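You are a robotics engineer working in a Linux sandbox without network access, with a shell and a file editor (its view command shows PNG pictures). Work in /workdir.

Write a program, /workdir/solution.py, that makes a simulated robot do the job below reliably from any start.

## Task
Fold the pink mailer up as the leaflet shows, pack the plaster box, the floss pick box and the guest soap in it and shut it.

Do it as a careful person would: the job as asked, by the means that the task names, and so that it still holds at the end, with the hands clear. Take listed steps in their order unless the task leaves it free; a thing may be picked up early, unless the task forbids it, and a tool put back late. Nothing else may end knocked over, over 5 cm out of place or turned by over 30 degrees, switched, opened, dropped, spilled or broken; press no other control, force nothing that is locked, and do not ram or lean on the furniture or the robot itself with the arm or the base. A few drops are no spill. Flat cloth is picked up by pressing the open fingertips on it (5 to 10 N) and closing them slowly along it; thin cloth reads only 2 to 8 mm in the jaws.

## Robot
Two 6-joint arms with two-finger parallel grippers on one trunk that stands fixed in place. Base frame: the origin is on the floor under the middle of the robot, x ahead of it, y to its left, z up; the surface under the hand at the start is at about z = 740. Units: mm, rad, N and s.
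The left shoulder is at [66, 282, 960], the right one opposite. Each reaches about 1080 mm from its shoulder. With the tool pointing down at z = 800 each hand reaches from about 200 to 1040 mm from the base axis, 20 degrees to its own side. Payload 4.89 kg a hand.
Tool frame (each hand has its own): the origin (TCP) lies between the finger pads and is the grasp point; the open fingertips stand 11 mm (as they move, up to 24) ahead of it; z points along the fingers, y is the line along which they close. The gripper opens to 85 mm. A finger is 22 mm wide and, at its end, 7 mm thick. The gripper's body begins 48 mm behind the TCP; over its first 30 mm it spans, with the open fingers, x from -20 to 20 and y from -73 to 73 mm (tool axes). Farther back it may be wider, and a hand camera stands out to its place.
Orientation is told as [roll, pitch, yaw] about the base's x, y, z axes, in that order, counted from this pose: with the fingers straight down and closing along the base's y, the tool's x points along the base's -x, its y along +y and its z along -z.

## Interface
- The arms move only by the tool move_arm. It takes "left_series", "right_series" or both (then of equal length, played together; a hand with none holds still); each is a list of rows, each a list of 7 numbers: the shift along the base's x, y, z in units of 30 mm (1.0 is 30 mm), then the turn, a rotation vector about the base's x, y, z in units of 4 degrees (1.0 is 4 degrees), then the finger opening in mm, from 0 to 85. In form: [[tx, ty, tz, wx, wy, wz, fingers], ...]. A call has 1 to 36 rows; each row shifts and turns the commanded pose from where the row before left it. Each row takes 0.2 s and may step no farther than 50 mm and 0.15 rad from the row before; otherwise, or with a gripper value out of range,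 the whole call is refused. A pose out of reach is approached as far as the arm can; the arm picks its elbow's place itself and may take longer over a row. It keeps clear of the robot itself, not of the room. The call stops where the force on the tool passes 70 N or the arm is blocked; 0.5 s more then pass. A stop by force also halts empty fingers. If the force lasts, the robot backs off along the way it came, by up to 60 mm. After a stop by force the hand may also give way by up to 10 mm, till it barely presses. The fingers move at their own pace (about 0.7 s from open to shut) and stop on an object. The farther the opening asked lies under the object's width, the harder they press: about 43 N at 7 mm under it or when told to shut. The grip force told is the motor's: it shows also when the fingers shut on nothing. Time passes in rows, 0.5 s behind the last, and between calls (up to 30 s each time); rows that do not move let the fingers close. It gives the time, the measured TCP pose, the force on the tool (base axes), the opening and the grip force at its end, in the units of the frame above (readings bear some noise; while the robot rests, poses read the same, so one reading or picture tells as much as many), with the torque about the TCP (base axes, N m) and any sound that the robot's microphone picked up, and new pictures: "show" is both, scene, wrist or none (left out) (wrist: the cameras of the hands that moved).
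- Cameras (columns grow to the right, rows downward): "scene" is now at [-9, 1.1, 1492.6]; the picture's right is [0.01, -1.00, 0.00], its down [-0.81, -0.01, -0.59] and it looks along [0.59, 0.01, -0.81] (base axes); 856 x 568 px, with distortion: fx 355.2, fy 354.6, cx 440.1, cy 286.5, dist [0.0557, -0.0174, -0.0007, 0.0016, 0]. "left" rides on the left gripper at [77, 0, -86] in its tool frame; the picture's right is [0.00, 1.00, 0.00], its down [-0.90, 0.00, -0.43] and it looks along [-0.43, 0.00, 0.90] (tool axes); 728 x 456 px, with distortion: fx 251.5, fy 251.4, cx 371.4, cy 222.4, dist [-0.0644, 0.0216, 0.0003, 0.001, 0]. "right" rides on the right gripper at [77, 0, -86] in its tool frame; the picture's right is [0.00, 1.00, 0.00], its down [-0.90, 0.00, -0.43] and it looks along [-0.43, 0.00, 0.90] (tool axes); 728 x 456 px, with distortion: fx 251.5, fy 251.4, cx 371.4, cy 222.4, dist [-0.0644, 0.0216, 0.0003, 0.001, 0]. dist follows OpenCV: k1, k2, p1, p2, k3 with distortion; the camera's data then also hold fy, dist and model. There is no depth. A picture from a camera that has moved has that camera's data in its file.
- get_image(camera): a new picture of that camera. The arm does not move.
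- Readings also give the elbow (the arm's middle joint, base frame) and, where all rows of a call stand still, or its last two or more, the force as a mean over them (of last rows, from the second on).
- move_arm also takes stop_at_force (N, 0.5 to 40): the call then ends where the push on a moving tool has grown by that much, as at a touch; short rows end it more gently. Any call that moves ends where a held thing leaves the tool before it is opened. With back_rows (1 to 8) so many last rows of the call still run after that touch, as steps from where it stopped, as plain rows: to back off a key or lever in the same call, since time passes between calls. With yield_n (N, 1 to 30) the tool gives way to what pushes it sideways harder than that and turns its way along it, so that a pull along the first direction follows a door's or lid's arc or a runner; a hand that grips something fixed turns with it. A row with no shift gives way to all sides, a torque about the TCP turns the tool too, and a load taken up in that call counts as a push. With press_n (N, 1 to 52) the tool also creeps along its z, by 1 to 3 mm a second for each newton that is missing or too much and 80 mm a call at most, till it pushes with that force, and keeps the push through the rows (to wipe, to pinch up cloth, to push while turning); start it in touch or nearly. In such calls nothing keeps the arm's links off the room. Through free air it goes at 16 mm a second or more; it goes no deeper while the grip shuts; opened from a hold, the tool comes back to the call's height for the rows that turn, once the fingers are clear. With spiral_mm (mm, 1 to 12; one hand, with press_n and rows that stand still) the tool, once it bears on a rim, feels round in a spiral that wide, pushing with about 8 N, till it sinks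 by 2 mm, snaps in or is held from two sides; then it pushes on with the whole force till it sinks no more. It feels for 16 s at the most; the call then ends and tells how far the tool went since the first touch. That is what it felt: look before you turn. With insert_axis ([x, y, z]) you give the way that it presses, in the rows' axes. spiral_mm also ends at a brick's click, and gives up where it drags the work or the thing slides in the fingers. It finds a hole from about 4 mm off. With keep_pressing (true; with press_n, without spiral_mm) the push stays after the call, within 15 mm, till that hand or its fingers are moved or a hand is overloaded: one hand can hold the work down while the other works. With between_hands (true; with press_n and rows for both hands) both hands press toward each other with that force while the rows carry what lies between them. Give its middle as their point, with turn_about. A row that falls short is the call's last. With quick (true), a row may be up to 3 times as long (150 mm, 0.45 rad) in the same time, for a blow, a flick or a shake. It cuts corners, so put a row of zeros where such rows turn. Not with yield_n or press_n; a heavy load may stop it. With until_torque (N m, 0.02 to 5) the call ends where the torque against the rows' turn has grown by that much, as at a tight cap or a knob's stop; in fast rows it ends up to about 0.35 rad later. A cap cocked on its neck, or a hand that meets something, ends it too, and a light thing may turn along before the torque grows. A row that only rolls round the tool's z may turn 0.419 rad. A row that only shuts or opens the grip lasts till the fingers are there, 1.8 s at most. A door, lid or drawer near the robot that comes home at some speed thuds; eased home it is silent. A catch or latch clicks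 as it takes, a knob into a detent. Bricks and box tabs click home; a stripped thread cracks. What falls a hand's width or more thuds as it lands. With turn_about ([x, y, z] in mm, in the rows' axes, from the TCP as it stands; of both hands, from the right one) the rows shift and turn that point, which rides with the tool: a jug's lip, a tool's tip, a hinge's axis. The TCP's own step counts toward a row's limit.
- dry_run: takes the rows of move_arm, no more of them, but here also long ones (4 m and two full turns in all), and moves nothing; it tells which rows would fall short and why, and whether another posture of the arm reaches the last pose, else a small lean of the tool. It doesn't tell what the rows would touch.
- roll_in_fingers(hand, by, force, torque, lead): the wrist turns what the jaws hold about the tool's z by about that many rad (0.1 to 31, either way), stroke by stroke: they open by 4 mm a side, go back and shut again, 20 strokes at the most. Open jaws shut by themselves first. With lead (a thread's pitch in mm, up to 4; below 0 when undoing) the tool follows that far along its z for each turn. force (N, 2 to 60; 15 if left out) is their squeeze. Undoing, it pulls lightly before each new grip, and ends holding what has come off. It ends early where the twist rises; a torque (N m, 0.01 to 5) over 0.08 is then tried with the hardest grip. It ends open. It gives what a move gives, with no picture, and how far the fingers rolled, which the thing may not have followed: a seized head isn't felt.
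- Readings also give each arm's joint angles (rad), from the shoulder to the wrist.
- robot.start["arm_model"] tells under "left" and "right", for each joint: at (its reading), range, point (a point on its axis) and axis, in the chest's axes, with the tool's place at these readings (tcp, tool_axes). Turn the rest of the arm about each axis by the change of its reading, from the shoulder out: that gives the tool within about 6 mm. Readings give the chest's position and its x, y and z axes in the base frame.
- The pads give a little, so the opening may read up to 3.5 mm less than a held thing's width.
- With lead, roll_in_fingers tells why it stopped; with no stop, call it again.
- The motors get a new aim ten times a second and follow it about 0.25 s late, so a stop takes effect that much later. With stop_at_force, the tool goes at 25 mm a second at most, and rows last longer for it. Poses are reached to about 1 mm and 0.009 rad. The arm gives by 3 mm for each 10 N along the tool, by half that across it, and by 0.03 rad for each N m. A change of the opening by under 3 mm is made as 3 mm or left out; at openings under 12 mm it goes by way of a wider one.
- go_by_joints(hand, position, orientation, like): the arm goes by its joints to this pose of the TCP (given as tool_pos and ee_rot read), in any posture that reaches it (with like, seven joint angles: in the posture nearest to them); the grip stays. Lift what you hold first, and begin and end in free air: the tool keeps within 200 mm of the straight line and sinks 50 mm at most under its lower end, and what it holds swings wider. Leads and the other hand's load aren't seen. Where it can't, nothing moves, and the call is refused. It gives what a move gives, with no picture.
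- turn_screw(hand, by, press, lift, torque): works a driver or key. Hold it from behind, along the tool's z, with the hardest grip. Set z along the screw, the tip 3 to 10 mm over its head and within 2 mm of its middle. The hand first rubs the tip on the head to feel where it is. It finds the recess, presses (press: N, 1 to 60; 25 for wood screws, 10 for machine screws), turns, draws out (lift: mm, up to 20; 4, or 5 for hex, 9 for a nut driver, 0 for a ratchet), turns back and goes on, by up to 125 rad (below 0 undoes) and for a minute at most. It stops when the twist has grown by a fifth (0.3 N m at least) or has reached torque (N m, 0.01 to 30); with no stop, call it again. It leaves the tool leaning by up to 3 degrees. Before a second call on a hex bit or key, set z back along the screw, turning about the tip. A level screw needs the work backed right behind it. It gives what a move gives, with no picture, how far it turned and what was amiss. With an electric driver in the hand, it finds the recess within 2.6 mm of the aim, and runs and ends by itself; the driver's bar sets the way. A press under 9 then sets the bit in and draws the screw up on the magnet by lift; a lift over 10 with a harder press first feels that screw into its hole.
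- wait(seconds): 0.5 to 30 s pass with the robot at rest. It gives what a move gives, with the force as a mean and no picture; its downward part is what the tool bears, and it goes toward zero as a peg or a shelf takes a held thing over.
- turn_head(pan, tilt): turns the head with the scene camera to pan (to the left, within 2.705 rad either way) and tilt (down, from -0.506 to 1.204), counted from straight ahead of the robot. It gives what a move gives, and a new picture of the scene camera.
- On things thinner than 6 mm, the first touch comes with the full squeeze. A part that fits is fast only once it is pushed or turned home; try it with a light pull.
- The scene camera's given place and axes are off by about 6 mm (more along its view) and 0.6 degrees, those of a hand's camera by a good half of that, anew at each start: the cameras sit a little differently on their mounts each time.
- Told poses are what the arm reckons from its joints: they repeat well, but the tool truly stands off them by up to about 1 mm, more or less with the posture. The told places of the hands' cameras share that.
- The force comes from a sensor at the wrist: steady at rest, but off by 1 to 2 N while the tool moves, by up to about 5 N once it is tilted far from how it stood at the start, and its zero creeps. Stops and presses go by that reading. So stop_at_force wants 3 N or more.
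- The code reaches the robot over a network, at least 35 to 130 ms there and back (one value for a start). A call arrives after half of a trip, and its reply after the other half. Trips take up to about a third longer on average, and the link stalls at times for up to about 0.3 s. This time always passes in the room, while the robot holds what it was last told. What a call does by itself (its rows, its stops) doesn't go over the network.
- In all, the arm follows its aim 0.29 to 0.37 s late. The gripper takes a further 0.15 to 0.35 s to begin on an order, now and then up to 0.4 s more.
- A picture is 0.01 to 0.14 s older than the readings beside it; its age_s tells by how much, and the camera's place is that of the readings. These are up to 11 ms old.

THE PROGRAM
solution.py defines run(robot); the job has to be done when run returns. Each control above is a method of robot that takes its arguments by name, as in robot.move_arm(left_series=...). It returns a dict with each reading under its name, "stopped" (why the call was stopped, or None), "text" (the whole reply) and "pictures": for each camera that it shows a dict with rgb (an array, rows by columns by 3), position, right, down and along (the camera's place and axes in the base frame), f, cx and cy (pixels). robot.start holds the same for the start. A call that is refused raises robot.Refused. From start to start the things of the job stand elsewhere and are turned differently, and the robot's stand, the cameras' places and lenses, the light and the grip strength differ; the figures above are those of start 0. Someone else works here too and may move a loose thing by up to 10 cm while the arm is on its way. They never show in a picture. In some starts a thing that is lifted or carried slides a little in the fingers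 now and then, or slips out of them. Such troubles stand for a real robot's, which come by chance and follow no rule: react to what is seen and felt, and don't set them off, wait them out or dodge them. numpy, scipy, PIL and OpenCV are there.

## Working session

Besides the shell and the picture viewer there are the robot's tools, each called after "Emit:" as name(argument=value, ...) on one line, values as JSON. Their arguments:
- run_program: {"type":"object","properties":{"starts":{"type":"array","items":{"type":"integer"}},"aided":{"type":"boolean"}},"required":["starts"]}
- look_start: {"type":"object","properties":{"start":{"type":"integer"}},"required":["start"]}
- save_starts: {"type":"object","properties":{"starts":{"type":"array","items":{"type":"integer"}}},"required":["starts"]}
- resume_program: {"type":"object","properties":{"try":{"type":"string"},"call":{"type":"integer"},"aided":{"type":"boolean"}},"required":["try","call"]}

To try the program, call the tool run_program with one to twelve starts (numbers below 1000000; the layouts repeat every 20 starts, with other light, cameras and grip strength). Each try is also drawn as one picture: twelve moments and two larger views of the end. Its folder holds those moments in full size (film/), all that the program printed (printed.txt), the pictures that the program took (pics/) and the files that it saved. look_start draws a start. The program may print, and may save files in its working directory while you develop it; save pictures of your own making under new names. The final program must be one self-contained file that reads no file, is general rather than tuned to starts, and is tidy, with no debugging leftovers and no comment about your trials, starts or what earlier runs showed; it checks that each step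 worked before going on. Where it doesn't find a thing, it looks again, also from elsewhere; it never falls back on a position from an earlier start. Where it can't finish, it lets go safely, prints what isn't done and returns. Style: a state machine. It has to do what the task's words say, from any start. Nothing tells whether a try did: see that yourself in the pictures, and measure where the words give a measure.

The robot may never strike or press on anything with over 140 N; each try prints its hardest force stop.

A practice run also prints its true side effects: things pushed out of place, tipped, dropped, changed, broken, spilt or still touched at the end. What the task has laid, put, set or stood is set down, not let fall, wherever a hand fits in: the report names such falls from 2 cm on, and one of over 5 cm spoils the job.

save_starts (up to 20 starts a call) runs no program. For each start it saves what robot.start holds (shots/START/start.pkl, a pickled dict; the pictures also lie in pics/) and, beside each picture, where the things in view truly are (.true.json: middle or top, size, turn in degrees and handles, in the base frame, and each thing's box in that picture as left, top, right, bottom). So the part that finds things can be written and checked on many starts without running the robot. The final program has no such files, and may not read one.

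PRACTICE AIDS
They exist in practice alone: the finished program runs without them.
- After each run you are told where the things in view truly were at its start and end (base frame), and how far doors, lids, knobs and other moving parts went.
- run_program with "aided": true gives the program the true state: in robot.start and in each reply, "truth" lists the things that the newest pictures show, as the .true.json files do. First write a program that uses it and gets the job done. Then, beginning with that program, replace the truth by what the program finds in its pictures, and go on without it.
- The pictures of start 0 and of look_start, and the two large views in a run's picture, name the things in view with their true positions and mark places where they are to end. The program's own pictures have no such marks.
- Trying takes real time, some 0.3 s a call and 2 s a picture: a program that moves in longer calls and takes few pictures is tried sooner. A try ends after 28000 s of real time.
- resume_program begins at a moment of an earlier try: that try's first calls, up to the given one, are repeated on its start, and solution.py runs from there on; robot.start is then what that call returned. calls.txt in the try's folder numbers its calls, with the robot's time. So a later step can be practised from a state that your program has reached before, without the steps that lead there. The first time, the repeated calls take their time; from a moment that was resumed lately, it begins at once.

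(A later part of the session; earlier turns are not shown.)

Emit:
run_program(starts=[601,604,606,607,609,612,614,619,611,602,613,618])

```text
start 601: the program ran to its end; ended at 484 s after 288 calls; force stops 0; side effects: none; picture: runs/028_start601/film.png
truly, at the start (base frame, mm): pink mailer middle [474.0, 300.0, 741.0], turned -119.0 degrees; plaster box middle [683.0, -106.0, 752.0], turned 86.0 degrees; pink mailer inside top [478.0, 298.0, 743.0], turned -119.0 degrees; floss pick box middle [600.0, -105.0, 752.0], turned 89.0 degrees; guest soap middle [517.0, -105.0, 753.0], turned 92.0 degrees; pink mailer left back ear middle [620.0, 360.0, 741.0], turned to 0.0 degrees (shut 90.0, open 0.0); pink mailer left lid wing middle [704.0, 306.0, 741.0], turned to 0.0 degrees (shut 90.0, open 0.0); pink mailer left outer wall middle [540.0, 420.0, 741.0], turned to 0.0 degrees (shut 90.0, open 0.0); pink mailer left wall top middle [560.0, 456.0, 741.0], turned to 0.0 degrees (shut 90.0, open 0.0); pink mailer left inner wall middle [580.0, 493.0, 741.0], turned to 0.0 degrees (shut 90.0, open 0.0); pink mailer back wall middle [562.0, 251.0, 741.0], turned to -0.0 degrees (shut 90.0, open 0.0); pink mailer lid middle [648.0, 204.0, 741.0], turned to 0.0 degrees (shut 90.0, open 0.0); pink mailer tuck flap middle [732.0, 159.0, 741.0], turned to -0.0 degrees (shut 90.0, open 0.0); pink mailer left front ear middle [447.0, 455.0, 741.0], turned to -0.0 degrees (shut 90.0, open 0.0); order tray middle [600.0, -105.0, 746.0], turned 89.0 degrees; pink mailer front wall middle [387.0, 347.0, 741.0], turned to 0.0 degrees (shut 90.0, open 0.0)
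truly, at the end (base frame, mm): pink mailer left wall top middle [500.0, 396.0, 818.0], turned to 90.7 degrees (shut 90.0, open 0.0); pink mailer right wall top middle [499.0, 206.0, 818.0], turned to 92.8 degrees (shut 90.0, open 0.0); pink mailer left outer wall middle [500.0, 399.0, 780.0], turned to 89.7 degrees (shut 90.0, open 0.0); pink mailer right outer wall middle [499.0, 202.0, 780.0], turned to 89.7 degrees (shut 90.0, open 0.0); pink mailer left lid wing middle [501.0, 387.0, 787.0], turned to 91.1 degrees (shut 90.0, open 0.0); pink mailer right lid wing middle [500.0, 214.0, 787.0], turned to 90.6 degrees (shut 90.0, open 0.0); pink mailer left inner wall middle [500.0, 392.0, 780.0], turned to 88.7 degrees (shut 90.0, open 0.0); pink mailer right inner wall middle [499.0, 209.0, 780.0], turned to 86.7 degrees (shut 90.0, open 0.0); pink mailer lid middle [500.0, 301.0, 816.0], turned to 91.2 degrees (shut 90.0, open 0.0); order tray middle [601.0, -105.0, 746.0], turned 89.0 degrees; pink mailer back wall middle [560.0, 300.0, 780.0], turned to 90.9 degrees (shut 90.0, open 0.0); pink mailer tuck flap middle [440.0, 301.0, 779.0], turned to 88.4 degrees (shut 90.0, open 0.0); pink mailer front wall middle [437.0, 301.0, 780.0], turned to 89.4 degrees (shut 90.0, open 0.0); mailer leaflet middle [931.0, 157.0, 873.0], turned -103.0 degrees
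truly, parts that move: pink mailer left back ear turns from 90 (shut) to 0 (open) degrees: 0 at the start, -41 to 155.1 on the way, 89.6 at the end; pink mailer left lid wing turns from 90 (shut) to 0 (open) degrees: 0 at the start, -1.4 to 172 on the way, 91.1 at the end; pink mailer left outer wall turns from 90 (shut) to 0 (open) degrees: 0 at the start, 0 to 90.4 on the way, 89.7 at the end; pink mailer left wall top turns from 90 (shut) to 0 (open) degrees: 0 at the start, 0 to 92.6 on the way, 90.7 at the end; pink mailer left inner wall turns from 90 (shut) to 0 (open) degrees: 0 at the start, 0 to 121.6 on the way, 88.7 at the end; pink mailer back wall turns from 90 (shut) to 0 (open) degrees: -0 at the start, -0 to 151.5 on the way, 90.9 at the end; pink mailer lid turns from 90 (shut) to 0 (open) degrees: 0 at the start, -1.9 to 91.3 on the way, 91.2 at the end; pink mailer tuck flap turns from 90 (shut) to 0 (open) degrees: -0 at the start, -0 to 130.3 on the way, 88.4 at the end
The mailer is folded, packed and shut.

start 604: the program ran to its end; ended at 475 s after 274 calls; force stops 0; side effects: none; picture: runs/028_start604/film.png
truly, at the start (base frame, mm): pink mailer middle [536.0, 266.0, 741.0], turned -83.0 degrees; plaster box middle [583.0, -224.0, 752.0], turned -16.0 degrees; pink mailer inside top [540.0, 266.0, 743.0], turned -83.0 degrees; floss pick box middle [601.0, -143.0, 752.0], turned -13.0 degrees; guest soap middle [620.0, -62.0, 753.0], turned -10.0 degrees; pink mailer left back ear middle [618.0, 400.0, 741.0], turned to 0.0 degrees (shut 90.0, open 0.0); pink mailer left outer wall middle [519.0, 402.0, 741.0], turned to 0.0 degrees (shut 90.0, open 0.0); pink mailer left wall top middle [513.0,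 443.0, 741.0], turned to 0.0 degrees (shut 90.0, open 0.0); pink mailer left lid wing middle [718.0, 406.0, 741.0], turned to 0.0 degrees (shut 90.0, open 0.0); order tray middle [601.0, -143.0, 746.0], turned -13.0 degrees; pink mailer left inner wall middle [508.0, 484.0, 741.0], turned to 0.0 degrees (shut 90.0, open 0.0); pink mailer back wall middle [635.0, 279.0, 741.0], turned to -0.0 degrees (shut 90.0, open 0.0); pink mailer lid middle [733.0, 291.0, 741.0], turned to 0.0 degrees (shut 90.0, open 0.0); pink mailer left front ear middle [422.0, 375.0, 741.0], turned to -0.0 degrees (shut 90.0, open 0.0); pink mailer front wall middle [437.0, 253.0, 741.0], turned to 0.0 degrees (shut 90.0, open 0.0); pink mailer right inner wall middle [564.0, 48.0, 741.0], turned to 0.0 degrees (shut 90.0, open 0.0)
truly, at the end (base frame, mm): pink mailer left wall top middle [519.0, 399.0, 818.0], turned to 93.3 degrees (shut 90.0, open 0.0); pink mailer right wall top middle [519.0, 208.0, 818.0], turned to 93.4 degrees (shut 90.0, open 0.0); pink mailer left outer wall middle [519.0, 402.0, 780.0], turned to 89.7 degrees (shut 90.0, open 0.0); pink mailer right outer wall middle [519.0, 205.0, 780.0], turned to 89.7 degrees (shut 90.0, open 0.0); pink mailer left inner wall middle [519.0, 395.0, 780.0], turned to 86.2 degrees (shut 90.0, open 0.0); pink mailer left lid wing middle [520.0, 387.0, 788.0], turned to 97.6 degrees (shut 90.0, open 0.0); pink mailer right lid wing middle [521.0, 217.0, 787.0], turned to 90.4 degrees (shut 90.0, open 0.0); pink mailer right inner wall middle [519.0, 212.0, 780.0], turned to 86.0 degrees (shut 90.0, open 0.0); pink mailer lid middle [519.0, 304.0, 816.0], turned to 91.2 degrees (shut 90.0, open 0.0); pink mailer back wall middle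 [580.0, 304.0, 780.0], turned to 91.0 degrees (shut 90.0, open 0.0); pink mailer tuck flap middle [460.0, 303.0, 779.0], turned to 88.5 degrees (shut 90.0, open 0.0); pink mailer front wall middle [457.0, 303.0, 780.0], turned to 89.3 degrees (shut 90.0, open 0.0); order tray middle [601.0, -143.0, 746.0], turned -13.0 degrees
truly, parts that move: pink mailer left back ear turns from 90 (shut) to 0 (open) degrees: 0 at the start, -51.1 to 155.1 on the way, 89.6 at the end; pink mailer left outer wall turns from 90 (shut) to 0 (open) degrees: 0 at the start, 0 to 90.4 on the way, 89.7 at the end; pink mailer left wall top turns from 90 (shut) to 0 (open) degrees: 0 at the start, -1.2 to 94.8 on the way, 93.3 at the end; pink mailer left lid wing turns from 90 (shut) to 0 (open) degrees: 0 at the start, -1.4 to 172 on the way, 97.6 at the end; pink mailer left inner wall turns from 90 (shut) to 0 (open) degrees: 0 at the start, 0 to 121.6 on the way, 86.2 at the end; pink mailer back wall turns from 90 (shut) to 0 (open) degrees: -0 at the start, -0 to 154.2 on the way, 91 at the end; pink mailer lid turns from 90 (shut) to 0 (open) degrees: 0 at the start, -1.3 to 91.2 on the way, 91.2 at the end; pink mailer left front ear turns from 90 (shut) to 0 (open) degrees: -0 at the start, -27.8 to 163.3 on the way, 89.6 at the end
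The mailer is folded, packed and shut.

start 606: the program ran to its end; ended at 416 s after 245 calls; force stops 0; side effects: none; picture: runs/028_start606/film.png
truly, at the start (base frame, mm): pink mailer middle [484.0, 138.0, 741.0], turned -128.0 degrees; plaster box middle [554.0, -440.0, 752.0], turned -15.0 degrees; pink mailer inside top [487.0, 135.0, 743.0], turned -128.0 degrees; floss pick box middle [571.0, -359.0, 752.0], turned -12.0 degrees; guest soap middle [589.0, -278.0, 753.0], turned -9.0 degrees; order tray middle [571.0, -359.0, 746.0], turned -12.0 degrees; grey tub middle [568.0, -625.0, 760.0], turned -90.0 degrees; pink mailer back wall middle [563.0, 77.0, 741.0], turned to -0.0 degrees (shut 90.0, open 0.0); pink mailer lid middle [641.0, 17.0, 741.0], turned to 0.0 degrees (shut 90.0, open 0.0); security tag middle [398.0, -640.0, 750.0], turned -110.0 degrees; pink mailer right back ear middle [487.0, -20.0, 741.0], turned to 0.0 degrees (shut 90.0, open 0.0); pink mailer left back ear middle [637.0, 175.0, 741.0], turned to 0.0 degrees (shut 90.0, open 0.0); pink mailer right lid wing middle [570.0, -75.0, 741.0], turned to 0.0 degrees (shut 90.0, open 0.0); pink mailer left lid wing middle [712.0, 109.0, 741.0], turned to 0.0 degrees (shut 90.0, open 0.0); pink mailer right outer wall middle [400.0, 29.0, 741.0], turned to -0.0 degrees (shut 90.0, open 0.0); pink mailer left outer wall middle [567.0, 246.0, 741.0], turned to 0.0 degrees (shut 90.0, open 0.0)
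truly, at the end (base frame, mm): pink mailer middle [478.0, 218.0, 741.0], turned -94.0 degrees; plaster box middle [480.0, 218.0, 751.0], turned -4.0 degrees; pink mailer inside top [482.0, 218.0, 743.0], turned -94.0 degrees; floss pick box middle [479.0, 217.0, 768.0], turned -4.0 degrees; guest soap middle [463.0, 96.0, 749.0], turned -4.0 degrees; pink mailer right lid wing middle [533.0, 98.0, 878.0], turned to 0.0 degrees (shut 90.0, open 0.0); pink mailer right wall top middle [471.0, 123.0, 818.0], turned to 93.7 degrees (shut 90.0, open 0.0); pink mailer right outer wall middle [471.0, 120.0, 780.0], turned to 89.7 degrees (shut 90.0, open 0.0); pink mailer right inner wall middle [472.0, 127.0, 780.0], turned to 85.7 degrees (shut 90.0, open 0.0); pink mailer right front ear middle [438.0, 125.0, 779.0], turned to 89.6 degrees (shut 90.0, open 0.0); pink mailer right back ear middle [506.0, 121.0, 779.0], turned to 89.6 degrees (shut 90.0, open 0.0); pink mailer lid middle [540.0, 214.0, 878.0], turned to 0.5 degrees (shut 90.0, open 0.0); pink mailer left lid wing middle [548.0, 330.0, 878.0], turned to 0.0 degrees (shut 90.0, open 0.0); pink mailer tuck flap middle [525.0, 215.0, 969.0], turned to 26.9 degrees (shut 90.0, open 0.0); pink mailer front wall middle [416.0, 222.0, 780.0], turned to 89.8 degrees (shut 90.0, open 0.0); pink mailer back wall middle [540.0, 214.0, 780.0], turned to 89.2 degrees (shut 90.0, open 0.0)
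truly, parts that move: pink mailer back wall turns from 90 (shut) to 0 (open) degrees: -0 at the start, -0 to 152 on the way, 89.2 at the end; pink mailer lid turns from 90 (shut) to 0 (open) degrees: 0 at the start, 0 to 10 on the way, 0.5 at the end; pink mailer right back ear turns from 90 (shut) to 0 (open) degrees: 0 at the start, -42.8 to 161.1 on the way, 89.6 at the end; pink mailer left back ear turns from 90 (shut) to 0 (open) degrees: 0 at the start, -42.8 to 156 on the way, 89.6 at the end; pink mailer right lid wing turns from 90 (shut) to 0 (open) degrees: 0 at the start, 0 to 0 on the way, 0 at the end; pink mailer left lid wing turns from 90 (shut) to 0 (open) degrees: 0 at the start, 0 to 0 on the way, 0 at the end; pink mailer right outer wall turns from 90 (shut) to 0 (open) degrees: -0 at the start, -0.1 to 90.4 on the way, 89.7 at the end; pink mailer left outer wall turns from 90 (shut) to 0 (open) degrees: 0 at the start, 0 to 90.4 on the way, 89.7 at the end
Stopped: it failed 6 times to pick the guest soap. Not done: pick the guest soap, pack the guest soap, fold the flap, fold the right wing, fold the left wing, shut the lid.

start 607: the program ran to its end; ended at 487 s after 282 calls; force stops 0; side effects: none; picture: runs/028_start607/film.png
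truly, at the start (base frame, mm): pink mailer middle [547.0, 258.0, 741.0], turned -70.0 degrees; plaster box middle [600.0, -263.0, 752.0], turned 41.0 degrees; pink mailer inside top [551.0, 259.0, 743.0], turned -70.0 degrees; floss pick box middle [543.0, -203.0, 752.0], turned 44.0 degrees; guest soap middle [485.0, -143.0, 753.0], turned 47.0 degrees; order tray middle [543.0, -203.0, 746.0], turned 44.0 degrees; pink mailer left lid wing middle [694.0, 435.0, 741.0], turned to 0.0 degrees (shut 90.0, open 0.0); pink mailer left back ear middle [598.0, 407.0, 741.0], turned to 0.0 degrees (shut 90.0, open 0.0); pink mailer back wall middle [641.0, 292.0, 741.0], turned to -0.0 degrees (shut 90.0, open 0.0); pink mailer lid middle [734.0, 326.0, 741.0], turned to 0.0 degrees (shut 90.0, open 0.0); pink mailer left outer wall middle [500.0, 387.0, 741.0], turned to 0.0 degrees (shut 90.0, open 0.0); pink mailer tuck flap middle [823.0, 358.0, 741.0], turned to -0.0 degrees (shut 90.0, open 0.0); pink mailer left wall top middle [486.0, 426.0, 741.0], turned to 0.0 degrees (shut 90.0, open 0.0); pink mailer right lid wing middle [773.0, 216.0, 741.0], turned to 0.0 degrees (shut 90.0, open 0.0); pink mailer right back ear middle [682.0, 176.0, 741.0], turned to 0.0 degrees (shut 90.0, open 0.0); pink mailer left inner wall middle [472.0, 465.0, 741.0], turned to 0.0 degrees (shut 90.0, open 0.0)
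truly, at the end (base frame, mm): pink mailer left wall top middle [508.0, 365.0, 818.0], turned to 93.0 degrees (shut 90.0, open 0.0); pink mailer right wall top middle [510.0, 175.0, 818.0], turned to 93.2 degrees (shut 90.0, open 0.0); pink mailer left outer wall middle [508.0, 368.0, 780.0], turned to 89.7 degrees (shut 90.0, open 0.0); pink mailer right outer wall middle [510.0, 171.0, 780.0], turned to 89.7 degrees (shut 90.0, open 0.0); pink mailer left lid wing middle [510.0, 356.0, 787.0], turned to 91.1 degrees (shut 90.0, open 0.0); pink mailer right lid wing middle [511.0, 183.0, 787.0], turned to 90.5 degrees (shut 90.0, open 0.0); pink mailer left inner wall middle [508.0, 361.0, 780.0], turned to 86.5 degrees (shut 90.0, open 0.0); pink mailer right inner wall middle [510.0, 178.0, 780.0], turned to 86.3 degrees (shut 90.0, open 0.0); pink mailer lid middle [509.0, 270.0, 816.0], turned to 91.2 degrees (shut 90.0, open 0.0); pink mailer back wall middle [570.0, 270.0, 780.0], turned to 90.9 degrees (shut 90.0, open 0.0); pink mailer tuck flap middle [450.0, 269.0, 779.0], turned to 88.4 degrees (shut 90.0, open 0.0); pink mailer front wall middle [447.0, 269.0, 780.0], turned to 89.4 degrees (shut 90.0, open 0.0); order tray middle [543.0, -203.0, 746.0], turned 44.0 degrees
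truly, parts that move: pink mailer left lid wing turns from 90 (shut) to 0 (open) degrees: 0 at the start, -1.4 to 172 on the way, 91.1 at the end; pink mailer left back ear turns from 90 (shut) to 0 (open) degrees: 0 at the start, -43.2 to 156.6 on the way, 89.6 at the end; pink mailer back wall turns from 90 (shut) to 0 (open) degrees: -0 at the start, -0 to 152.1 on the way, 90.9 at the end; pink mailer lid turns from 90 (shut) to 0 (open) degrees: 0 at the start, -2.4 to 91.3 on the way, 91.2 at the end; pink mailer left outer wall turns from 90 (shut) to 0 (open) degrees: 0 at the start, 0 to 90.4 on the way, 89.7 at the end; pink mailer tuck flap turns from 90 (shut) to 0 (open) degrees: -0 at the start, -0 to 130.1 on the way, 88.4 at the end; pink mailer left wall top turns from 90 (shut) to 0 (open) degrees: 0 at the start, -1 to 94.8 on the way, 93 at the end; pink mailer right lid wing turns from 90 (shut) to 0 (open) degrees: 0 at the start, 0 to 172 on the way, 90.5 at the end
The mailer is folded, packed and shut.

start 609: the program ran to its end; ended at 461 s after 260 calls; force stops 0; side effects: none; picture: runs/028_start609/film.png
truly, at the start (base frame, mm): pink mailer middle [418.0, 189.0, 741.0], turned -78.0 degrees; plaster box middle [536.0, -193.0, 752.0], turned -68.0 degrees; pink mailer inside top [422.0, 189.0, 743.0], turned -78.0 degrees; floss pick box middle [611.0, -158.0, 752.0], turned -65.0 degrees; guest soap middle [686.0, -123.0, 753.0], turned -62.0 degrees; order tray middle [611.0, -158.0, 746.0], turned -65.0 degrees; pink mailer lid middle [612.0, 229.0, 741.0], turned to -0.0 degrees (shut 90.0, open 0.0); pink mailer back wall middle [516.0, 209.0, 741.0], turned to -0.0 degrees (shut 90.0, open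 0.0); pink mailer right lid wing middle [635.0, 115.0, 741.0], turned to 0.0 degrees (shut 90.0, open 0.0); pink mailer tuck flap middle [705.0, 248.0, 741.0], turned to -0.0 degrees (shut 90.0, open 0.0); pink mailer right inner wall middle [462.0, -27.0, 741.0], turned to 0.0 degrees (shut 90.0, open 0.0); pink mailer left lid wing middle [589.0, 342.0, 741.0], turned to 0.0 degrees (shut 90.0, open 0.0); pink mailer right back ear middle [539.0, 88.0, 741.0], turned to 0.0 degrees (shut 90.0, open 0.0); pink mailer left back ear middle [490.0, 329.0, 741.0], turned to 0.0 degrees (shut 90.0, open 0.0); pink mailer right wall top middle [454.0, 13.0, 741.0], turned to 0.0 degrees (shut 90.0, open 0.0); grey tub middle [568.0, -475.0, 760.0], turned -90.0 degrees
truly, at the end (base frame, mm): pink mailer left wall top middle [488.0, 343.0, 819.0], turned to 88.4 degrees (shut 90.0, open 0.0); pink mailer right wall top middle [492.0, 152.0, 818.0], turned to 93.1 degrees (shut 90.0, open 0.0); pink mailer left outer wall middle [487.0, 346.0, 780.0], turned to 89.7 degrees (shut 90.0, open 0.0); pink mailer right outer wall middle [493.0, 149.0, 780.0], turned to 89.7 degrees (shut 90.0, open 0.0); pink mailer left lid wing middle [489.0, 334.0, 787.0], turned to 90.3 degrees (shut 90.0, open 0.0); pink mailer right lid wing middle [494.0, 161.0, 787.0], turned to 90.3 degrees (shut 90.0, open 0.0); pink mailer left inner wall middle [488.0, 339.0, 781.0], turned to 91.0 degrees (shut 90.0, open 0.0); pink mailer right inner wall middle [492.0, 156.0, 780.0], turned to 86.3 degrees (shut 90.0, open 0.0); pink mailer lid middle [490.0, 247.0, 816.0], turned to 91.2 degrees (shut 90.0, open 0.0); order tray middle [611.0, -158.0, 746.0], turned -65.0 degrees; pink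 mailer back wall middle [551.0, 249.0, 780.0], turned to 91.0 degrees (shut 90.0, open 0.0); pink mailer tuck flap middle [431.0, 246.0, 779.0], turned to 88.5 degrees (shut 90.0, open 0.0); pink mailer front wall middle [428.0, 246.0, 780.0], turned to 89.3 degrees (shut 90.0, open 0.0)
truly, parts that move: pink mailer lid turns from 90 (shut) to 0 (open) degrees: -0 at the start, -1.3 to 91.2 on the way, 91.2 at the end; pink mailer back wall turns from 90 (shut) to 0 (open) degrees: -0 at the start, -0 to 151.9 on the way, 91 at the end; pink mailer right lid wing turns from 90 (shut) to 0 (open) degrees: 0 at the start, 0 to 172 on the way, 90.3 at the end; pink mailer tuck flap turns from 90 (shut) to 0 (open) degrees: -0 at the start, -0 to 126.9 on the way, 88.5 at the end; pink mailer right inner wall turns from 90 (shut) to 0 (open) degrees: 0 at the start, 0 to 122.1 on the way, 86.3 at the end; pink mailer left lid wing turns from 90 (shut) to 0 (open) degrees: 0 at the start, -1.4 to 172 on the way, 90.3 at the end; pink mailer right back ear turns from 90 (shut) to 0 (open) degrees: 0 at the start, -42.7 to 159.8 on the way, 90 at the end; pink mailer left back ear turns from 90 (shut) to 0 (open) degrees: 0 at the start, -42.7 to 154.4 on the way, 89.6 at the end
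The mailer is folded, packed and shut.

start 612: the program ran to its end; ended at 456 s after 266 calls; force stops 0; side effects: none; picture: runs/028_start612/film.png
truly, at the start (base frame, mm): pink mailer middle [432.0, 116.0, 741.0], turned -45.0 degrees; plaster box middle [514.0, -257.0, 752.0], turned 82.0 degrees; pink mailer inside top [435.0, 119.0, 743.0], turned -45.0 degrees; floss pick box middle [431.0, -251.0, 752.0], turned 85.0 degrees; guest soap middle [349.0, -244.0, 753.0], turned 88.0 degrees; pink mailer right back ear middle [589.0, 99.0, 741.0], turned to 0.0 degrees (shut 90.0, open 0.0); grey tub middle [568.0, -575.0, 760.0], turned -90.0 degrees; pink mailer right lid wing middle [655.0, 174.0, 741.0], turned to 0.0 degrees (shut 90.0, open 0.0); pink mailer right outer wall middle [529.0, 19.0, 741.0], turned to -0.0 degrees (shut 90.0, open 0.0); pink mailer right wall top middle [559.0, -11.0, 741.0], turned to 0.0 degrees (shut 90.0, open 0.0); pink mailer back wall middle [503.0, 187.0, 741.0], turned to -0.0 degrees (shut 90.0, open 0.0); pink mailer right inner wall middle [588.0, -40.0, 741.0], turned to 0.0 degrees (shut 90.0, open 0.0); pink mailer lid middle [573.0, 256.0, 741.0], turned to 0.0 degrees (shut 90.0, open 0.0); pink mailer right front ear middle [449.0, -41.0, 741.0], turned to -0.0 degrees (shut 90.0, open 0.0); pink mailer tuck flap middle [640.0, 323.0, 741.0], turned to -0.0 degrees (shut 90.0, open 0.0); security tag middle [398.0, -590.0, 750.0], turned -110.0 degrees
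truly, at the end (base frame, mm): pink mailer left wall top middle [505.0, 337.0, 819.0], turned to 86.7 degrees (shut 90.0, open 0.0); pink mailer right wall top middle [498.0, 146.0, 818.0], turned to 93.0 degrees (shut 90.0, open 0.0); pink mailer left outer wall middle [505.0, 340.0, 780.0], turned to 89.7 degrees (shut 90.0, open 0.0); pink mailer right outer wall middle [498.0, 143.0, 780.0], turned to 89.7 degrees (shut 90.0, open 0.0); pink mailer left lid wing middle [507.0, 328.0, 787.0], turned to 90.0 degrees (shut 90.0, open 0.0); pink mailer left inner wall middle [505.0, 333.0, 781.0], turned to 92.7 degrees (shut 90.0, open 0.0); pink mailer right lid wing middle [500.0, 155.0, 787.0], turned to 90.5 degrees (shut 90.0, open 0.0); pink mailer right inner wall middle [498.0, 150.0, 780.0], turned to 86.5 degrees (shut 90.0, open 0.0); pink mailer lid middle [502.0, 241.0, 816.0], turned to 91.2 degrees (shut 90.0, open 0.0); pink mailer back wall middle [562.0, 239.0, 780.0], turned to 91.0 degrees (shut 90.0, open 0.0); pink mailer tuck flap middle [443.0, 244.0, 779.0], turned to 88.5 degrees (shut 90.0, open 0.0); pink mailer front wall middle [440.0, 244.0, 780.0], turned to 89.3 degrees (shut 90.0, open 0.0); order tray middle [431.0, -251.0, 746.0], turned 85.0 degrees
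truly, parts that move: pink mailer right back ear turns from 90 (shut) to 0 (open) degrees: 0 at the start, -42.5 to 161.3 on the way, 90 at the end; pink mailer right lid wing turns from 90 (shut) to 0 (open) degrees: 0 at the start, 0 to 172 on the way, 90.5 at the end; pink mailer right outer wall turns from 90 (shut) to 0 (open) degrees: -0 at the start, -0.1 to 90.4 on the way, 89.7 at the end; pink mailer right wall top turns from 90 (shut) to 0 (open) degrees: 0 at the start, 0 to 94.3 on the way, 93 at the end; pink mailer back wall turns from 90 (shut) to 0 (open) degrees: -0 at the start, -0 to 151.9 on the way, 91 at the end; pink mailer right inner wall turns from 90 (shut) to 0 (open) degrees: 0 at the start, 0 to 121.7 on the way, 86.5 at the end; pink mailer lid turns from 90 (shut) to 0 (open) degrees: 0 at the start, -1.3 to 91.2 on the way, 91.2 at the end; pink mailer right front ear turns from 90 (shut) to 0 (open) degrees: -0 at the start, -27.8 to 163.4 on the way, 89.6 at the end
The mailer is folded, packed and shut.

start 614: the program ran to its end; ended at 489 s after 291 calls; force stops 0; side effects: none; picture: runs/028_start614/film.png
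truly, at the start (base frame, mm): pink mailer middle [550.0, 263.0, 741.0], turned -65.0 degrees; plaster box middle [694.0, -301.0, 752.0], turned 27.0 degrees; pink mailer inside top [554.0, 265.0, 743.0], turned -65.0 degrees; floss pick box middle [653.0, -229.0, 752.0], turned 30.0 degrees; guest soap middle [611.0, -157.0, 753.0], turned 33.0 degrees; pink mailer back wall middle [641.0, 306.0, 741.0], turned to -0.0 degrees (shut 90.0, open 0.0); pink mailer lid middle [730.0, 348.0, 741.0], turned to 0.0 degrees (shut 90.0, open 0.0); pink mailer left back ear middle [587.0, 416.0, 741.0], turned to 0.0 degrees (shut 90.0, open 0.0); pink mailer left lid wing middle [680.0, 453.0, 741.0], turned to 0.0 degrees (shut 90.0, open 0.0); pink mailer right back ear middle [692.0, 195.0, 741.0], turned to 0.0 degrees (shut 90.0, open 0.0); pink mailer right lid wing middle [779.0, 244.0, 741.0], turned to 0.0 degrees (shut 90.0, open 0.0); pink mailer left outer wall middle [492.0, 387.0, 741.0], turned to 0.0 degrees (shut 90.0, open 0.0); pink mailer tuck flap middle [815.0, 389.0, 741.0], turned to -0.0 degrees (shut 90.0, open 0.0); pink mailer right outer wall middle [609.0, 140.0, 741.0], turned to -0.0 degrees (shut 90.0, open 0.0); order tray middle [653.0, -229.0, 746.0], turned 30.0 degrees; pink mailer left wall top middle [474.0, 425.0, 741.0], turned to 0.0 degrees (shut 90.0, open 0.0)
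truly, at the end (base frame, mm): pink mailer right wall top middle [532.0, 150.0, 818.0], turned to 93.1 degrees (shut 90.0, open 0.0); pink mailer left wall top middle [533.0, 340.0, 819.0], turned to 89.3 degrees (shut 90.0, open 0.0); pink mailer right outer wall middle [532.0, 147.0, 780.0], turned to 89.7 degrees (shut 90.0, open 0.0); pink mailer left outer wall middle [533.0, 344.0, 780.0], turned to 89.7 degrees (shut 90.0, open 0.0); pink mailer right lid wing middle [534.0, 158.0, 787.0], turned to 90.0 degrees (shut 90.0, open 0.0); pink mailer left lid wing middle [535.0, 332.0, 787.0], turned to 90.2 degrees (shut 90.0, open 0.0); pink mailer right inner wall middle [532.0, 154.0, 780.0], turned to 86.4 degrees (shut 90.0, open 0.0); pink mailer left inner wall middle [533.0, 336.0, 781.0], turned to 90.2 degrees (shut 90.0, open 0.0); pink mailer lid middle [533.0, 245.0, 816.0], turned to 91.2 degrees (shut 90.0, open 0.0); pink mailer back wall middle [594.0, 245.0, 780.0], turned to 90.9 degrees (shut 90.0, open 0.0); pink mailer tuck flap middle [474.0, 245.0, 779.0], turned to 88.4 degrees (shut 90.0, open 0.0); pink mailer front wall middle [471.0, 245.0, 780.0], turned to 89.4 degrees (shut 90.0, open 0.0); order tray middle [653.0, -229.0, 746.0], turned 30.0 degrees
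truly, parts that move: pink mailer back wall turns from 90 (shut) to 0 (open) degrees: -0 at the start, -0 to 150.6 on the way, 90.9 at the end; pink mailer lid turns from 90 (shut) to 0 (open) degrees: 0 at the start, -1.1 to 91.3 on the way, 91.2 at the end; pink mailer left back ear turns from 90 (shut) to 0 (open) degrees: 0 at the start, -37.3 to 155.7 on the way, 89.5 at the end; pink mailer left lid wing turns from 90 (shut) to 0 (open) degrees: 0 at the start, -1.3 to 172 on the way, 90.2 at the end; pink mailer right back ear turns from 90 (shut) to 0 (open) degrees: 0 at the start, -37.3 to 159.5 on the way, 90 at the end; pink mailer right lid wing turns from 90 (shut) to 0 (open) degrees: 0 at the start, 0 to 172 on the way, 90 at the end; pink mailer left outer wall turns from 90 (shut) to 0 (open) degrees: 0 at the start, 0 to 90.4 on the way, 89.7 at the end; pink mailer tuck flap turns from 90 (shut) to 0 (open) degrees: -0 at the start, -0 to 129.4 on the way, 88.4 at the end
The mailer is folded, packed and shut.

start 619: the program ran to its end; ended at 486 s after 265 calls; force stops 0; side effects: none; picture: runs/028_start619/film.png
truly, at the start (base frame, mm): pink mailer middle [495.0, 216.0, 741.0], turned -86.0 degrees; plaster box middle [493.0, -277.0, 752.0], turned -85.0 degrees; pink mailer inside top [499.0, 216.0, 743.0], turned -86.0 degrees; floss pick box middle [576.0, -266.0, 752.0], turned -82.0 degrees; guest soap middle [658.0, -255.0, 753.0], turned -79.0 degrees; order tray middle [576.0, -266.0, 746.0], turned -82.0 degrees; pink mailer left lid wing middle [685.0, 346.0, 741.0], turned to 0.0 degrees (shut 90.0, open 0.0); pink mailer left back ear middle [585.0, 345.0, 741.0], turned to 0.0 degrees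 (shut 90.0, open 0.0); pink mailer lid middle [693.0, 230.0, 741.0], turned to 0.0 degrees (shut 90.0, open 0.0); pink mailer back wall middle [595.0, 223.0, 741.0], turned to -0.0 degrees (shut 90.0, open 0.0); pink mailer tuck flap middle [788.0, 237.0, 741.0], turned to -0.0 degrees (shut 90.0, open 0.0); pink mailer right inner wall middle [511.0, -4.0, 741.0], turned to 0.0 degrees (shut 90.0, open 0.0); pink mailer left outer wall middle [485.0, 352.0, 741.0], turned to 0.0 degrees (shut 90.0, open 0.0); pink mailer left wall top middle [482.0, 394.0, 741.0], turned to 0.0 degrees (shut 90.0, open 0.0); pink mailer right lid wing middle [702.0, 114.0, 741.0], turned to 0.0 degrees (shut 90.0, open 0.0); pink mailer left inner wall middle [479.0, 435.0, 741.0], turned to 0.0 degrees (shut 90.0, open 0.0)
truly, at the end (base frame, mm): pink mailer left wall top middle [517.0, 379.0, 818.0], turned to 93.1 degrees (shut 90.0, open 0.0); pink mailer right wall top middle [522.0, 189.0, 818.0], turned to 93.2 degrees (shut 90.0, open 0.0); pink mailer left outer wall middle [517.0, 382.0, 780.0], turned to 89.7 degrees (shut 90.0, open 0.0); pink mailer right outer wall middle [522.0, 185.0, 780.0], turned to 89.7 degrees (shut 90.0, open 0.0); pink mailer left lid wing middle [519.0, 370.0, 787.0], turned to 91.3 degrees (shut 90.0, open 0.0); pink mailer right lid wing middle [523.0, 197.0, 787.0], turned to 91.0 degrees (shut 90.0, open 0.0); pink mailer left inner wall middle [518.0, 375.0, 780.0], turned to 86.4 degrees (shut 90.0, open 0.0); pink mailer right inner wall middle [522.0, 193.0, 780.0], turned to 86.3 degrees (shut 90.0, open 0.0); pink mailer lid middle [520.0, 284.0, 816.0], turned to 91.2 degrees (shut 90.0, open 0.0); pink mailer back wall middle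 [580.0, 285.0, 780.0], turned to 91.0 degrees (shut 90.0, open 0.0); pink mailer tuck flap middle [461.0, 283.0, 779.0], turned to 88.5 degrees (shut 90.0, open 0.0); pink mailer front wall middle [458.0, 283.0, 780.0], turned to 89.3 degrees (shut 90.0, open 0.0); order tray middle [576.0, -266.0, 746.0], turned -82.0 degrees; mailer leaflet middle [977.0, -12.0, 873.0], turned -80.0 degrees
truly, parts that move: pink mailer left lid wing turns from 90 (shut) to 0 (open) degrees: 0 at the start, -1.4 to 172 on the way, 91.3 at the end; pink mailer left back ear turns from 90 (shut) to 0 (open) degrees: 0 at the start, -39.4 to 155.7 on the way, 89.6 at the end; pink mailer lid turns from 90 (shut) to 0 (open) degrees: 0 at the start, -1.5 to 91.2 on the way, 91.2 at the end; pink mailer back wall turns from 90 (shut) to 0 (open) degrees: -0 at the start, -0 to 151 on the way, 91 at the end; pink mailer tuck flap turns from 90 (shut) to 0 (open) degrees: -0 at the start, -0 to 128.9 on the way, 88.5 at the end; pink mailer right inner wall turns from 90 (shut) to 0 (open) degrees: 0 at the start, 0 to 136.9 on the way, 86.3 at the end; pink mailer left outer wall turns from 90 (shut) to 0 (open) degrees: 0 at the start, 0 to 90.4 on the way, 89.7 at the end; pink mailer left wall top turns from 90 (shut) to 0 (open) degrees: 0 at the start, -1.1 to 94.8 on the way, 93.1 at the end
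The mailer is folded, packed and shut.

start 611: the program ran to its end; ended at 514 s after 291 calls; force stops 0; side effects: none; picture: runs/028_start611/film.png
truly, at the start (base frame, mm): pink mailer middle [388.0, 195.0, 741.0], turned -109.0 degrees; plaster box middle [365.0, -170.0, 752.0], turned -123.0 degrees; pink mailer inside top [392.0, 194.0, 743.0], turned -109.0 degrees; floss pick box middle [437.0, -211.0, 752.0], turned -120.0 degrees; guest soap middle [508.0, -253.0, 753.0], turned -117.0 degrees; pink mailer left lid wing middle [613.0, 239.0, 741.0], turned to 0.0 degrees (shut 90.0, open 0.0); pink mailer lid middle [575.0, 129.0, 741.0], turned to -0.0 degrees (shut 90.0, open 0.0); pink mailer tuck flap middle [664.0, 98.0, 741.0], turned to -0.0 degrees (shut 90.0, open 0.0); pink mailer left back ear middle [522.0, 278.0, 741.0], turned to 0.0 degrees (shut 90.0, open 0.0); mailer leaflet middle [852.0, 108.0, 873.0], turned -105.0 degrees; pink mailer back wall middle [482.0, 162.0, 741.0], turned to -0.0 degrees (shut 90.0, open 0.0); pink mailer right lid wing middle [536.0, 20.0, 741.0], turned to 0.0 degrees (shut 90.0, open 0.0); pink mailer left outer wall middle [433.0, 324.0, 741.0], turned to 0.0 degrees (shut 90.0, open 0.0); pink mailer left wall top middle [447.0, 364.0, 741.0], turned to 0.0 degrees (shut 90.0, open 0.0); grey tub middle [518.0, -475.0, 760.0], turned -90.0 degrees; order tray middle [437.0, -211.0, 746.0], turned -120.0 degrees
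truly, at the end (base frame, mm): pink mailer right wall top middle [480.0, 150.0, 818.0], turned to 93.2 degrees (shut 90.0, open 0.0); pink mailer left wall top middle [484.0, 340.0, 819.0], turned to 79.7 degrees (shut 90.0, open 0.0); pink mailer right outer wall middle [479.0, 147.0, 780.0], turned to 89.7 degrees (shut 90.0, open 0.0); pink mailer left outer wall middle [484.0, 344.0, 780.0], turned to 89.7 degrees (shut 90.0, open 0.0); pink mailer right lid wing middle [481.0, 159.0, 787.0], turned to 91.2 degrees (shut 90.0, open 0.0); pink mailer left lid wing middle [486.0, 331.0, 787.0], turned to 91.4 degrees (shut 90.0, open 0.0); pink mailer left inner wall middle [484.0, 336.0, 782.0], turned to 99.7 degrees (shut 90.0, open 0.0); pink mailer right inner wall middle [480.0, 154.0, 780.0], turned to 86.3 degrees (shut 90.0, open 0.0); pink mailer left front ear middle [450.0, 341.0, 779.0], turned to 89.6 degrees (shut 90.0, open 0.0); pink mailer lid middle [482.0, 245.0, 816.0], turned to 91.1 degrees (shut 90.0, open 0.0); pink mailer back wall middle [543.0, 244.0, 780.0], turned to 91.0 degrees (shut 90.0, open 0.0); pink mailer tuck flap middle [423.0, 247.0, 779.0], turned to 88.5 degrees (shut 90.0, open 0.0); pink mailer front wall middle [420.0, 247.0, 780.0], turned to 89.4 degrees (shut 90.0, open 0.0); order tray middle [437.0, -211.0, 746.0], turned -120.0 degrees; mailer leaflet middle [852.0, 108.0, 873.0], turned -105.0 degrees
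truly, parts that move: pink mailer left lid wing turns from 90 (shut) to 0 (open) degrees: 0 at the start, -1.4 to 172 on the way, 91.4 at the end; pink mailer lid turns from 90 (shut) to 0 (open) degrees: -0 at the start, -1.3 to 91.2 on the way, 91.1 at the end; pink mailer tuck flap turns from 90 (shut) to 0 (open) degrees: -0 at the start, -0 to 129.7 on the way, 88.5 at the end; pink mailer left back ear turns from 90 (shut) to 0 (open) degrees: 0 at the start, -41.8 to 155.3 on the way, 89.6 at the end; pink mailer back wall turns from 90 (shut) to 0 (open) degrees: -0 at the start, -0 to 151.7 on the way, 91 at the end; pink mailer right lid wing turns from 90 (shut) to 0 (open) degrees: 0 at the start, 0 to 172 on the way, 91.2 at the end; pink mailer left outer wall turns from 90 (shut) to 0 (open) degrees: 0 at the start, 0 to 90.4 on the way, 89.7 at the end; pink mailer left wall top turns from 90 (shut) to 0 (open) degrees: 0 at the start, -1.1 to 80.7 on the way, 79.7 at the end
The mailer is folded, packed and shut.

start 602: the program ran to its end; ended at 459 s after 252 calls; force stops 0; side effects: none; picture: runs/028_start602/film.png
truly, at the start (base frame, mm): pink mailer middle [477.0, 353.0, 741.0], turned -103.0 degrees; plaster box middle [499.0, -156.0, 752.0], turned -63.0 degrees; pink mailer inside top [481.0, 352.0, 743.0], turned -103.0 degrees; floss pick box middle [571.0, -114.0, 752.0], turned -60.0 degrees; guest soap middle [643.0, -73.0, 753.0], turned -57.0 degrees; order tray middle [571.0, -114.0, 746.0], turned -60.0 degrees; pink mailer back wall middle [575.0, 330.0, 741.0], turned to -0.0 degrees (shut 90.0, open 0.0); pink mailer left outer wall middle [508.0, 486.0, 741.0], turned to 0.0 degrees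 (shut 90.0, open 0.0); pink mailer left back ear middle [601.0, 450.0, 741.0], turned to 0.0 degrees (shut 90.0, open 0.0); pink mailer left wall top middle [518.0, 527.0, 741.0], turned to 0.0 degrees (shut 90.0, open 0.0); pink mailer front wall middle [380.0, 375.0, 741.0], turned to 0.0 degrees (shut 90.0, open 0.0); pink mailer left front ear middle [409.0, 494.0, 741.0], turned to -0.0 degrees (shut 90.0, open 0.0); pink mailer lid middle [671.0, 308.0, 741.0], turned to 0.0 degrees (shut 90.0, open 0.0); pink mailer left inner wall middle [527.0, 567.0, 741.0], turned to 0.0 degrees (shut 90.0, open 0.0); pink mailer left lid wing middle [697.0, 421.0, 741.0], turned to 0.0 degrees (shut 90.0, open 0.0); pink mailer right back ear middle [546.0, 211.0, 741.0], turned to 0.0 degrees (shut 90.0, open 0.0)
truly, at the end (base frame, mm): pink mailer left wall top middle [472.0, 353.0, 818.0], turned to 93.3 degrees (shut 90.0, open 0.0); pink mailer right wall top middle [470.0, 163.0, 818.0], turned to 93.3 degrees (shut 90.0, open 0.0); pink mailer left outer wall middle [472.0, 356.0, 780.0], turned to 89.7 degrees (shut 90.0, open 0.0); pink mailer right outer wall middle [470.0, 159.0, 780.0], turned to 89.7 degrees (shut 90.0, open 0.0); pink mailer left lid wing middle [473.0, 344.0, 787.0], turned to 91.3 degrees (shut 90.0, open 0.0); pink mailer right lid wing middle [471.0, 171.0, 787.0], turned to 89.6 degrees (shut 90.0, open 0.0); pink mailer left inner wall middle [472.0, 349.0, 780.0], turned to 86.2 degrees (shut 90.0, open 0.0); pink mailer right inner wall middle [470.0, 167.0, 780.0], turned to 86.2 degrees (shut 90.0, open 0.0); order tray middle [571.0, -114.0, 746.0], turned -60.0 degrees; pink mailer lid middle [471.0, 258.0, 816.0], turned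 to 91.2 degrees (shut 90.0, open 0.0); pink mailer back wall middle [531.0, 257.0, 780.0], turned to 91.0 degrees (shut 90.0, open 0.0); pink mailer tuck flap middle [412.0, 259.0, 779.0], turned to 88.5 degrees (shut 90.0, open 0.0); pink mailer front wall middle [409.0, 259.0, 780.0], turned to 89.3 degrees (shut 90.0, open 0.0)
truly, parts that move: pink mailer back wall turns from 90 (shut) to 0 (open) degrees: -0 at the start, -0 to 151.8 on the way, 91 at the end; pink mailer left outer wall turns from 90 (shut) to 0 (open) degrees: 0 at the start, 0 to 90.4 on the way, 89.7 at the end; pink mailer left back ear turns from 90 (shut) to 0 (open) degrees: 0 at the start, -42.2 to 156.9 on the way, 89.6 at the end; pink mailer left wall top turns from 90 (shut) to 0 (open) degrees: 0 at the start, 0 to 94.8 on the way, 93.3 at the end; pink mailer front wall turns from 90 (shut) to 0 (open) degrees: 0 at the start, 0 to 148.5 on the way, 89.3 at the end; pink mailer left front ear turns from 90 (shut) to 0 (open) degrees: -0 at the start, -27.8 to 162.8 on the way, 89.6 at the end; pink mailer lid turns from 90 (shut) to 0 (open) degrees: 0 at the start, -1.5 to 91.2 on the way, 91.2 at the end; pink mailer left inner wall turns from 90 (shut) to 0 (open) degrees: 0 at the start, 0 to 121.8 on the way, 86.2 at the end
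The mailer is folded, packed and shut.

start 613: the program ran to its end; ended at 485 s after 279 calls; force stops 0; side effects: none; picture: runs/028_start613/film.png
truly, at the start (base frame, mm): pink mailer middle [404.0, 240.0, 741.0], turned -121.0 degrees; plaster box middle [514.0, -75.0, 752.0], turned 176.0 degrees; pink mailer inside top [408.0, 238.0, 743.0], turned -121.0 degrees; floss pick box middle [513.0, -158.0, 752.0], turned 179.0 degrees; guest soap middle [511.0, -241.0, 753.0], turned -178.0 degrees; order tray middle [513.0, -158.0, 746.0], turned 179.0 degrees; pink mailer back wall middle [490.0, 188.0, 741.0], turned to -0.0 degrees (shut 90.0, open 0.0); pink mailer left back ear middle [552.0, 294.0, 741.0], turned to 0.0 degrees (shut 90.0, open 0.0); pink mailer lid middle [574.0, 137.0, 741.0], turned to -0.0 degrees (shut 90.0, open 0.0); pink mailer right lid wing middle [514.0, 38.0, 741.0], turned to 0.0 degrees (shut 90.0, open 0.0); pink mailer left lid wing middle [634.0, 236.0, 741.0], turned to 0.0 degrees (shut 90.0, open 0.0); grey tub middle [518.0, -425.0, 760.0], turned -90.0 degrees; pink mailer left outer wall middle [475.0, 357.0, 741.0], turned to 0.0 degrees (shut 90.0, open 0.0); pink mailer right back ear middle [425.0, 84.0, 741.0], turned to 0.0 degrees (shut 90.0, open 0.0); pink mailer tuck flap middle [655.0, 88.0, 741.0], turned to -0.0 degrees (shut 90.0, open 0.0); pink mailer left wall top middle [497.0, 393.0, 741.0], turned to 0.0 degrees (shut 90.0, open 0.0)
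truly, at the end (base frame, mm): pink mailer left wall top middle [493.0, 394.0, 818.0], turned to 92.9 degrees (shut 90.0, open 0.0); pink mailer right wall top middle [495.0, 203.0, 818.0], turned to 93.0 degrees (shut 90.0, open 0.0); pink mailer left outer wall middle [493.0, 397.0, 780.0], turned to 89.7 degrees (shut 90.0, open 0.0); pink mailer right outer wall middle [495.0, 200.0, 780.0], turned to 89.7 degrees (shut 90.0, open 0.0); pink mailer left lid wing middle [495.0, 385.0, 787.0], turned to 91.3 degrees (shut 90.0, open 0.0); pink mailer right lid wing middle [497.0, 212.0, 787.0], turned to 90.7 degrees (shut 90.0, open 0.0); pink mailer left inner wall middle [493.0, 390.0, 780.0], turned to 86.6 degrees (shut 90.0, open 0.0); pink mailer right inner wall middle [495.0, 207.0, 780.0], turned to 86.4 degrees (shut 90.0, open 0.0); pink mailer lid middle [494.0, 299.0, 816.0], turned to 91.2 degrees (shut 90.0, open 0.0); pink mailer back wall middle [555.0, 299.0, 780.0], turned to 91.0 degrees (shut 90.0, open 0.0); pink mailer tuck flap middle [435.0, 298.0, 779.0], turned to 88.5 degrees (shut 90.0, open 0.0); pink mailer front wall middle [432.0, 298.0, 780.0], turned to 89.3 degrees (shut 90.0, open 0.0); order tray middle [513.0, -158.0, 746.0], turned 179.0 degrees; mailer leaflet middle [885.0, 275.0, 873.0], turned -87.0 degrees
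truly, parts that move: pink mailer back wall turns from 90 (shut) to 0 (open) degrees: -0 at the start, -0 to 152.9 on the way, 91 at the end; pink mailer left back ear turns from 90 (shut) to 0 (open) degrees: 0 at the start, -46.4 to 153.9 on the way, 89.6 at the end; pink mailer lid turns from 90 (shut) to 0 (open) degrees: -0 at the start, -1.4 to 91.3 on the way, 91.2 at the end; pink mailer right lid wing turns from 90 (shut) to 0 (open) degrees: 0 at the start, 0 to 172 on the way, 90.7 at the end; pink mailer left lid wing turns from 90 (shut) to 0 (open) degrees: 0 at the start, -1.4 to 172 on the way, 91.3 at the end; pink mailer left outer wall turns from 90 (shut) to 0 (open) degrees: 0 at the start, 0 to 90.4 on the way, 89.7 at the end; pink mailer right back ear turns from 90 (shut) to 0 (open) degrees: 0 at the start, -46.4 to 160 on the way, 89.6 at the end; pink mailer tuck flap turns from 90 (shut) to 0 (open) degrees: -0 at the start, -0 to 129.5 on the way, 88.5 at the end
The mailer is folded, packed and shut.

start 618: the program ran to its end; ended at 471 s after 260 calls; force stops 0; side effects: none; picture: runs/028_start618/film.png
truly, at the start (base frame, mm): pink mailer middle [551.0, 194.0, 741.0], turned -74.0 degrees; plaster box middle [570.0, -156.0, 752.0], turned 104.0 degrees; pink mailer inside top [555.0, 195.0, 743.0], turned -74.0 degrees; floss pick box middle [491.0, -181.0, 752.0], turned 107.0 degrees; guest soap middle [412.0, -205.0, 753.0], turned 110.0 degrees; pink mailer left lid wing middle [709.0, 361.0, 741.0], turned to 0.0 degrees (shut 90.0, open 0.0); pink mailer left back ear middle [611.0, 339.0, 741.0], turned to 0.0 degrees (shut 90.0, open 0.0); pink mailer lid middle [742.0, 249.0, 741.0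], turned to 0.0 degrees (shut 90.0, open 0.0); pink mailer back wall middle [647.0, 222.0, 741.0], turned to -0.0 degrees (shut 90.0, open 0.0); pink mailer left outer wall middle [513.0, 326.0, 741.0], turned to 0.0 degrees (shut 90.0, open 0.0); pink mailer left wall top middle [501.0, 366.0, 741.0], turned to 0.0 degrees (shut 90.0, open 0.0); pink mailer tuck flap middle [833.0, 276.0, 741.0], turned to -0.0 degrees (shut 90.0, open 0.0); order tray middle [491.0, -181.0, 746.0], turned 107.0 degrees; pink mailer left inner wall middle [490.0, 405.0, 741.0], turned to 0.0 degrees (shut 90.0, open 0.0); pink mailer right lid wing middle [774.0, 138.0, 741.0], turned to 0.0 degrees (shut 90.0, open 0.0); pink mailer right back ear middle [680.0, 104.0, 741.0], turned to 0.0 degrees (shut 90.0, open 0.0)
truly, at the end (base frame, mm): pink mailer right wall top middle [523.0, 147.0, 818.0], turned to 93.2 degrees (shut 90.0, open 0.0); pink mailer left wall top middle [521.0, 338.0, 818.0], turned to 93.0 degrees (shut 90.0, open 0.0); pink mailer right outer wall middle [523.0, 144.0, 780.0], turned to 89.7 degrees (shut 90.0, open 0.0); pink mailer left outer wall middle [521.0, 341.0, 780.0], turned to 89.7 degrees (shut 90.0, open 0.0); pink mailer right lid wing middle [524.0, 156.0, 787.0], turned to 90.5 degrees (shut 90.0, open 0.0); pink mailer left lid wing middle [523.0, 329.0, 787.0], turned to 90.5 degrees (shut 90.0, open 0.0); pink mailer right inner wall middle [523.0, 151.0, 780.0], turned to 86.3 degrees (shut 90.0, open 0.0); pink mailer left inner wall middle [521.0, 334.0, 780.0], turned to 86.4 degrees (shut 90.0, open 0.0); pink mailer lid middle [522.0, 243.0, 816.0], turned to 91.2 degrees (shut 90.0, open 0.0); order tray middle [491.0, -181.0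, 746.0], turned 107.0 degrees; pink mailer back wall middle [583.0, 243.0, 780.0], turned to 91.0 degrees (shut 90.0, open 0.0); pink mailer tuck flap middle [463.0, 242.0, 779.0], turned to 88.5 degrees (shut 90.0, open 0.0); pink mailer front wall middle [460.0, 242.0, 780.0], turned to 89.3 degrees (shut 90.0, open 0.0)
truly, parts that move: pink mailer left lid wing turns from 90 (shut) to 0 (open) degrees: 0 at the start, -1.4 to 172 on the way, 90.5 at the end; pink mailer left back ear turns from 90 (shut) to 0 (open) degrees: 0 at the start, -45.9 to 156.2 on the way, 89.6 at the end; pink mailer lid turns from 90 (shut) to 0 (open) degrees: 0 at the start, -1.3 to 91.2 on the way, 91.2 at the end; pink mailer back wall turns from 90 (shut) to 0 (open) degrees: -0 at the start, -0 to 152.8 on the way, 91 at the end; pink mailer left outer wall turns from 90 (shut) to 0 (open) degrees: 0 at the start, 0 to 90.4 on the way, 89.7 at the end; pink mailer left wall top turns from 90 (shut) to 0 (open) degrees: 0 at the start, -1.1 to 94.8 on the way, 93 at the end; pink mailer tuck flap turns from 90 (shut) to 0 (open) degrees: -0 at the start, -0 to 128.4 on the way, 88.5 at the end; pink mailer left inner wall turns from 90 (shut) to 0 (open) degrees: 0 at the start, 0 to 122.7 on the way, 86.4 at the end
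The mailer is folded, packed and shut.
```

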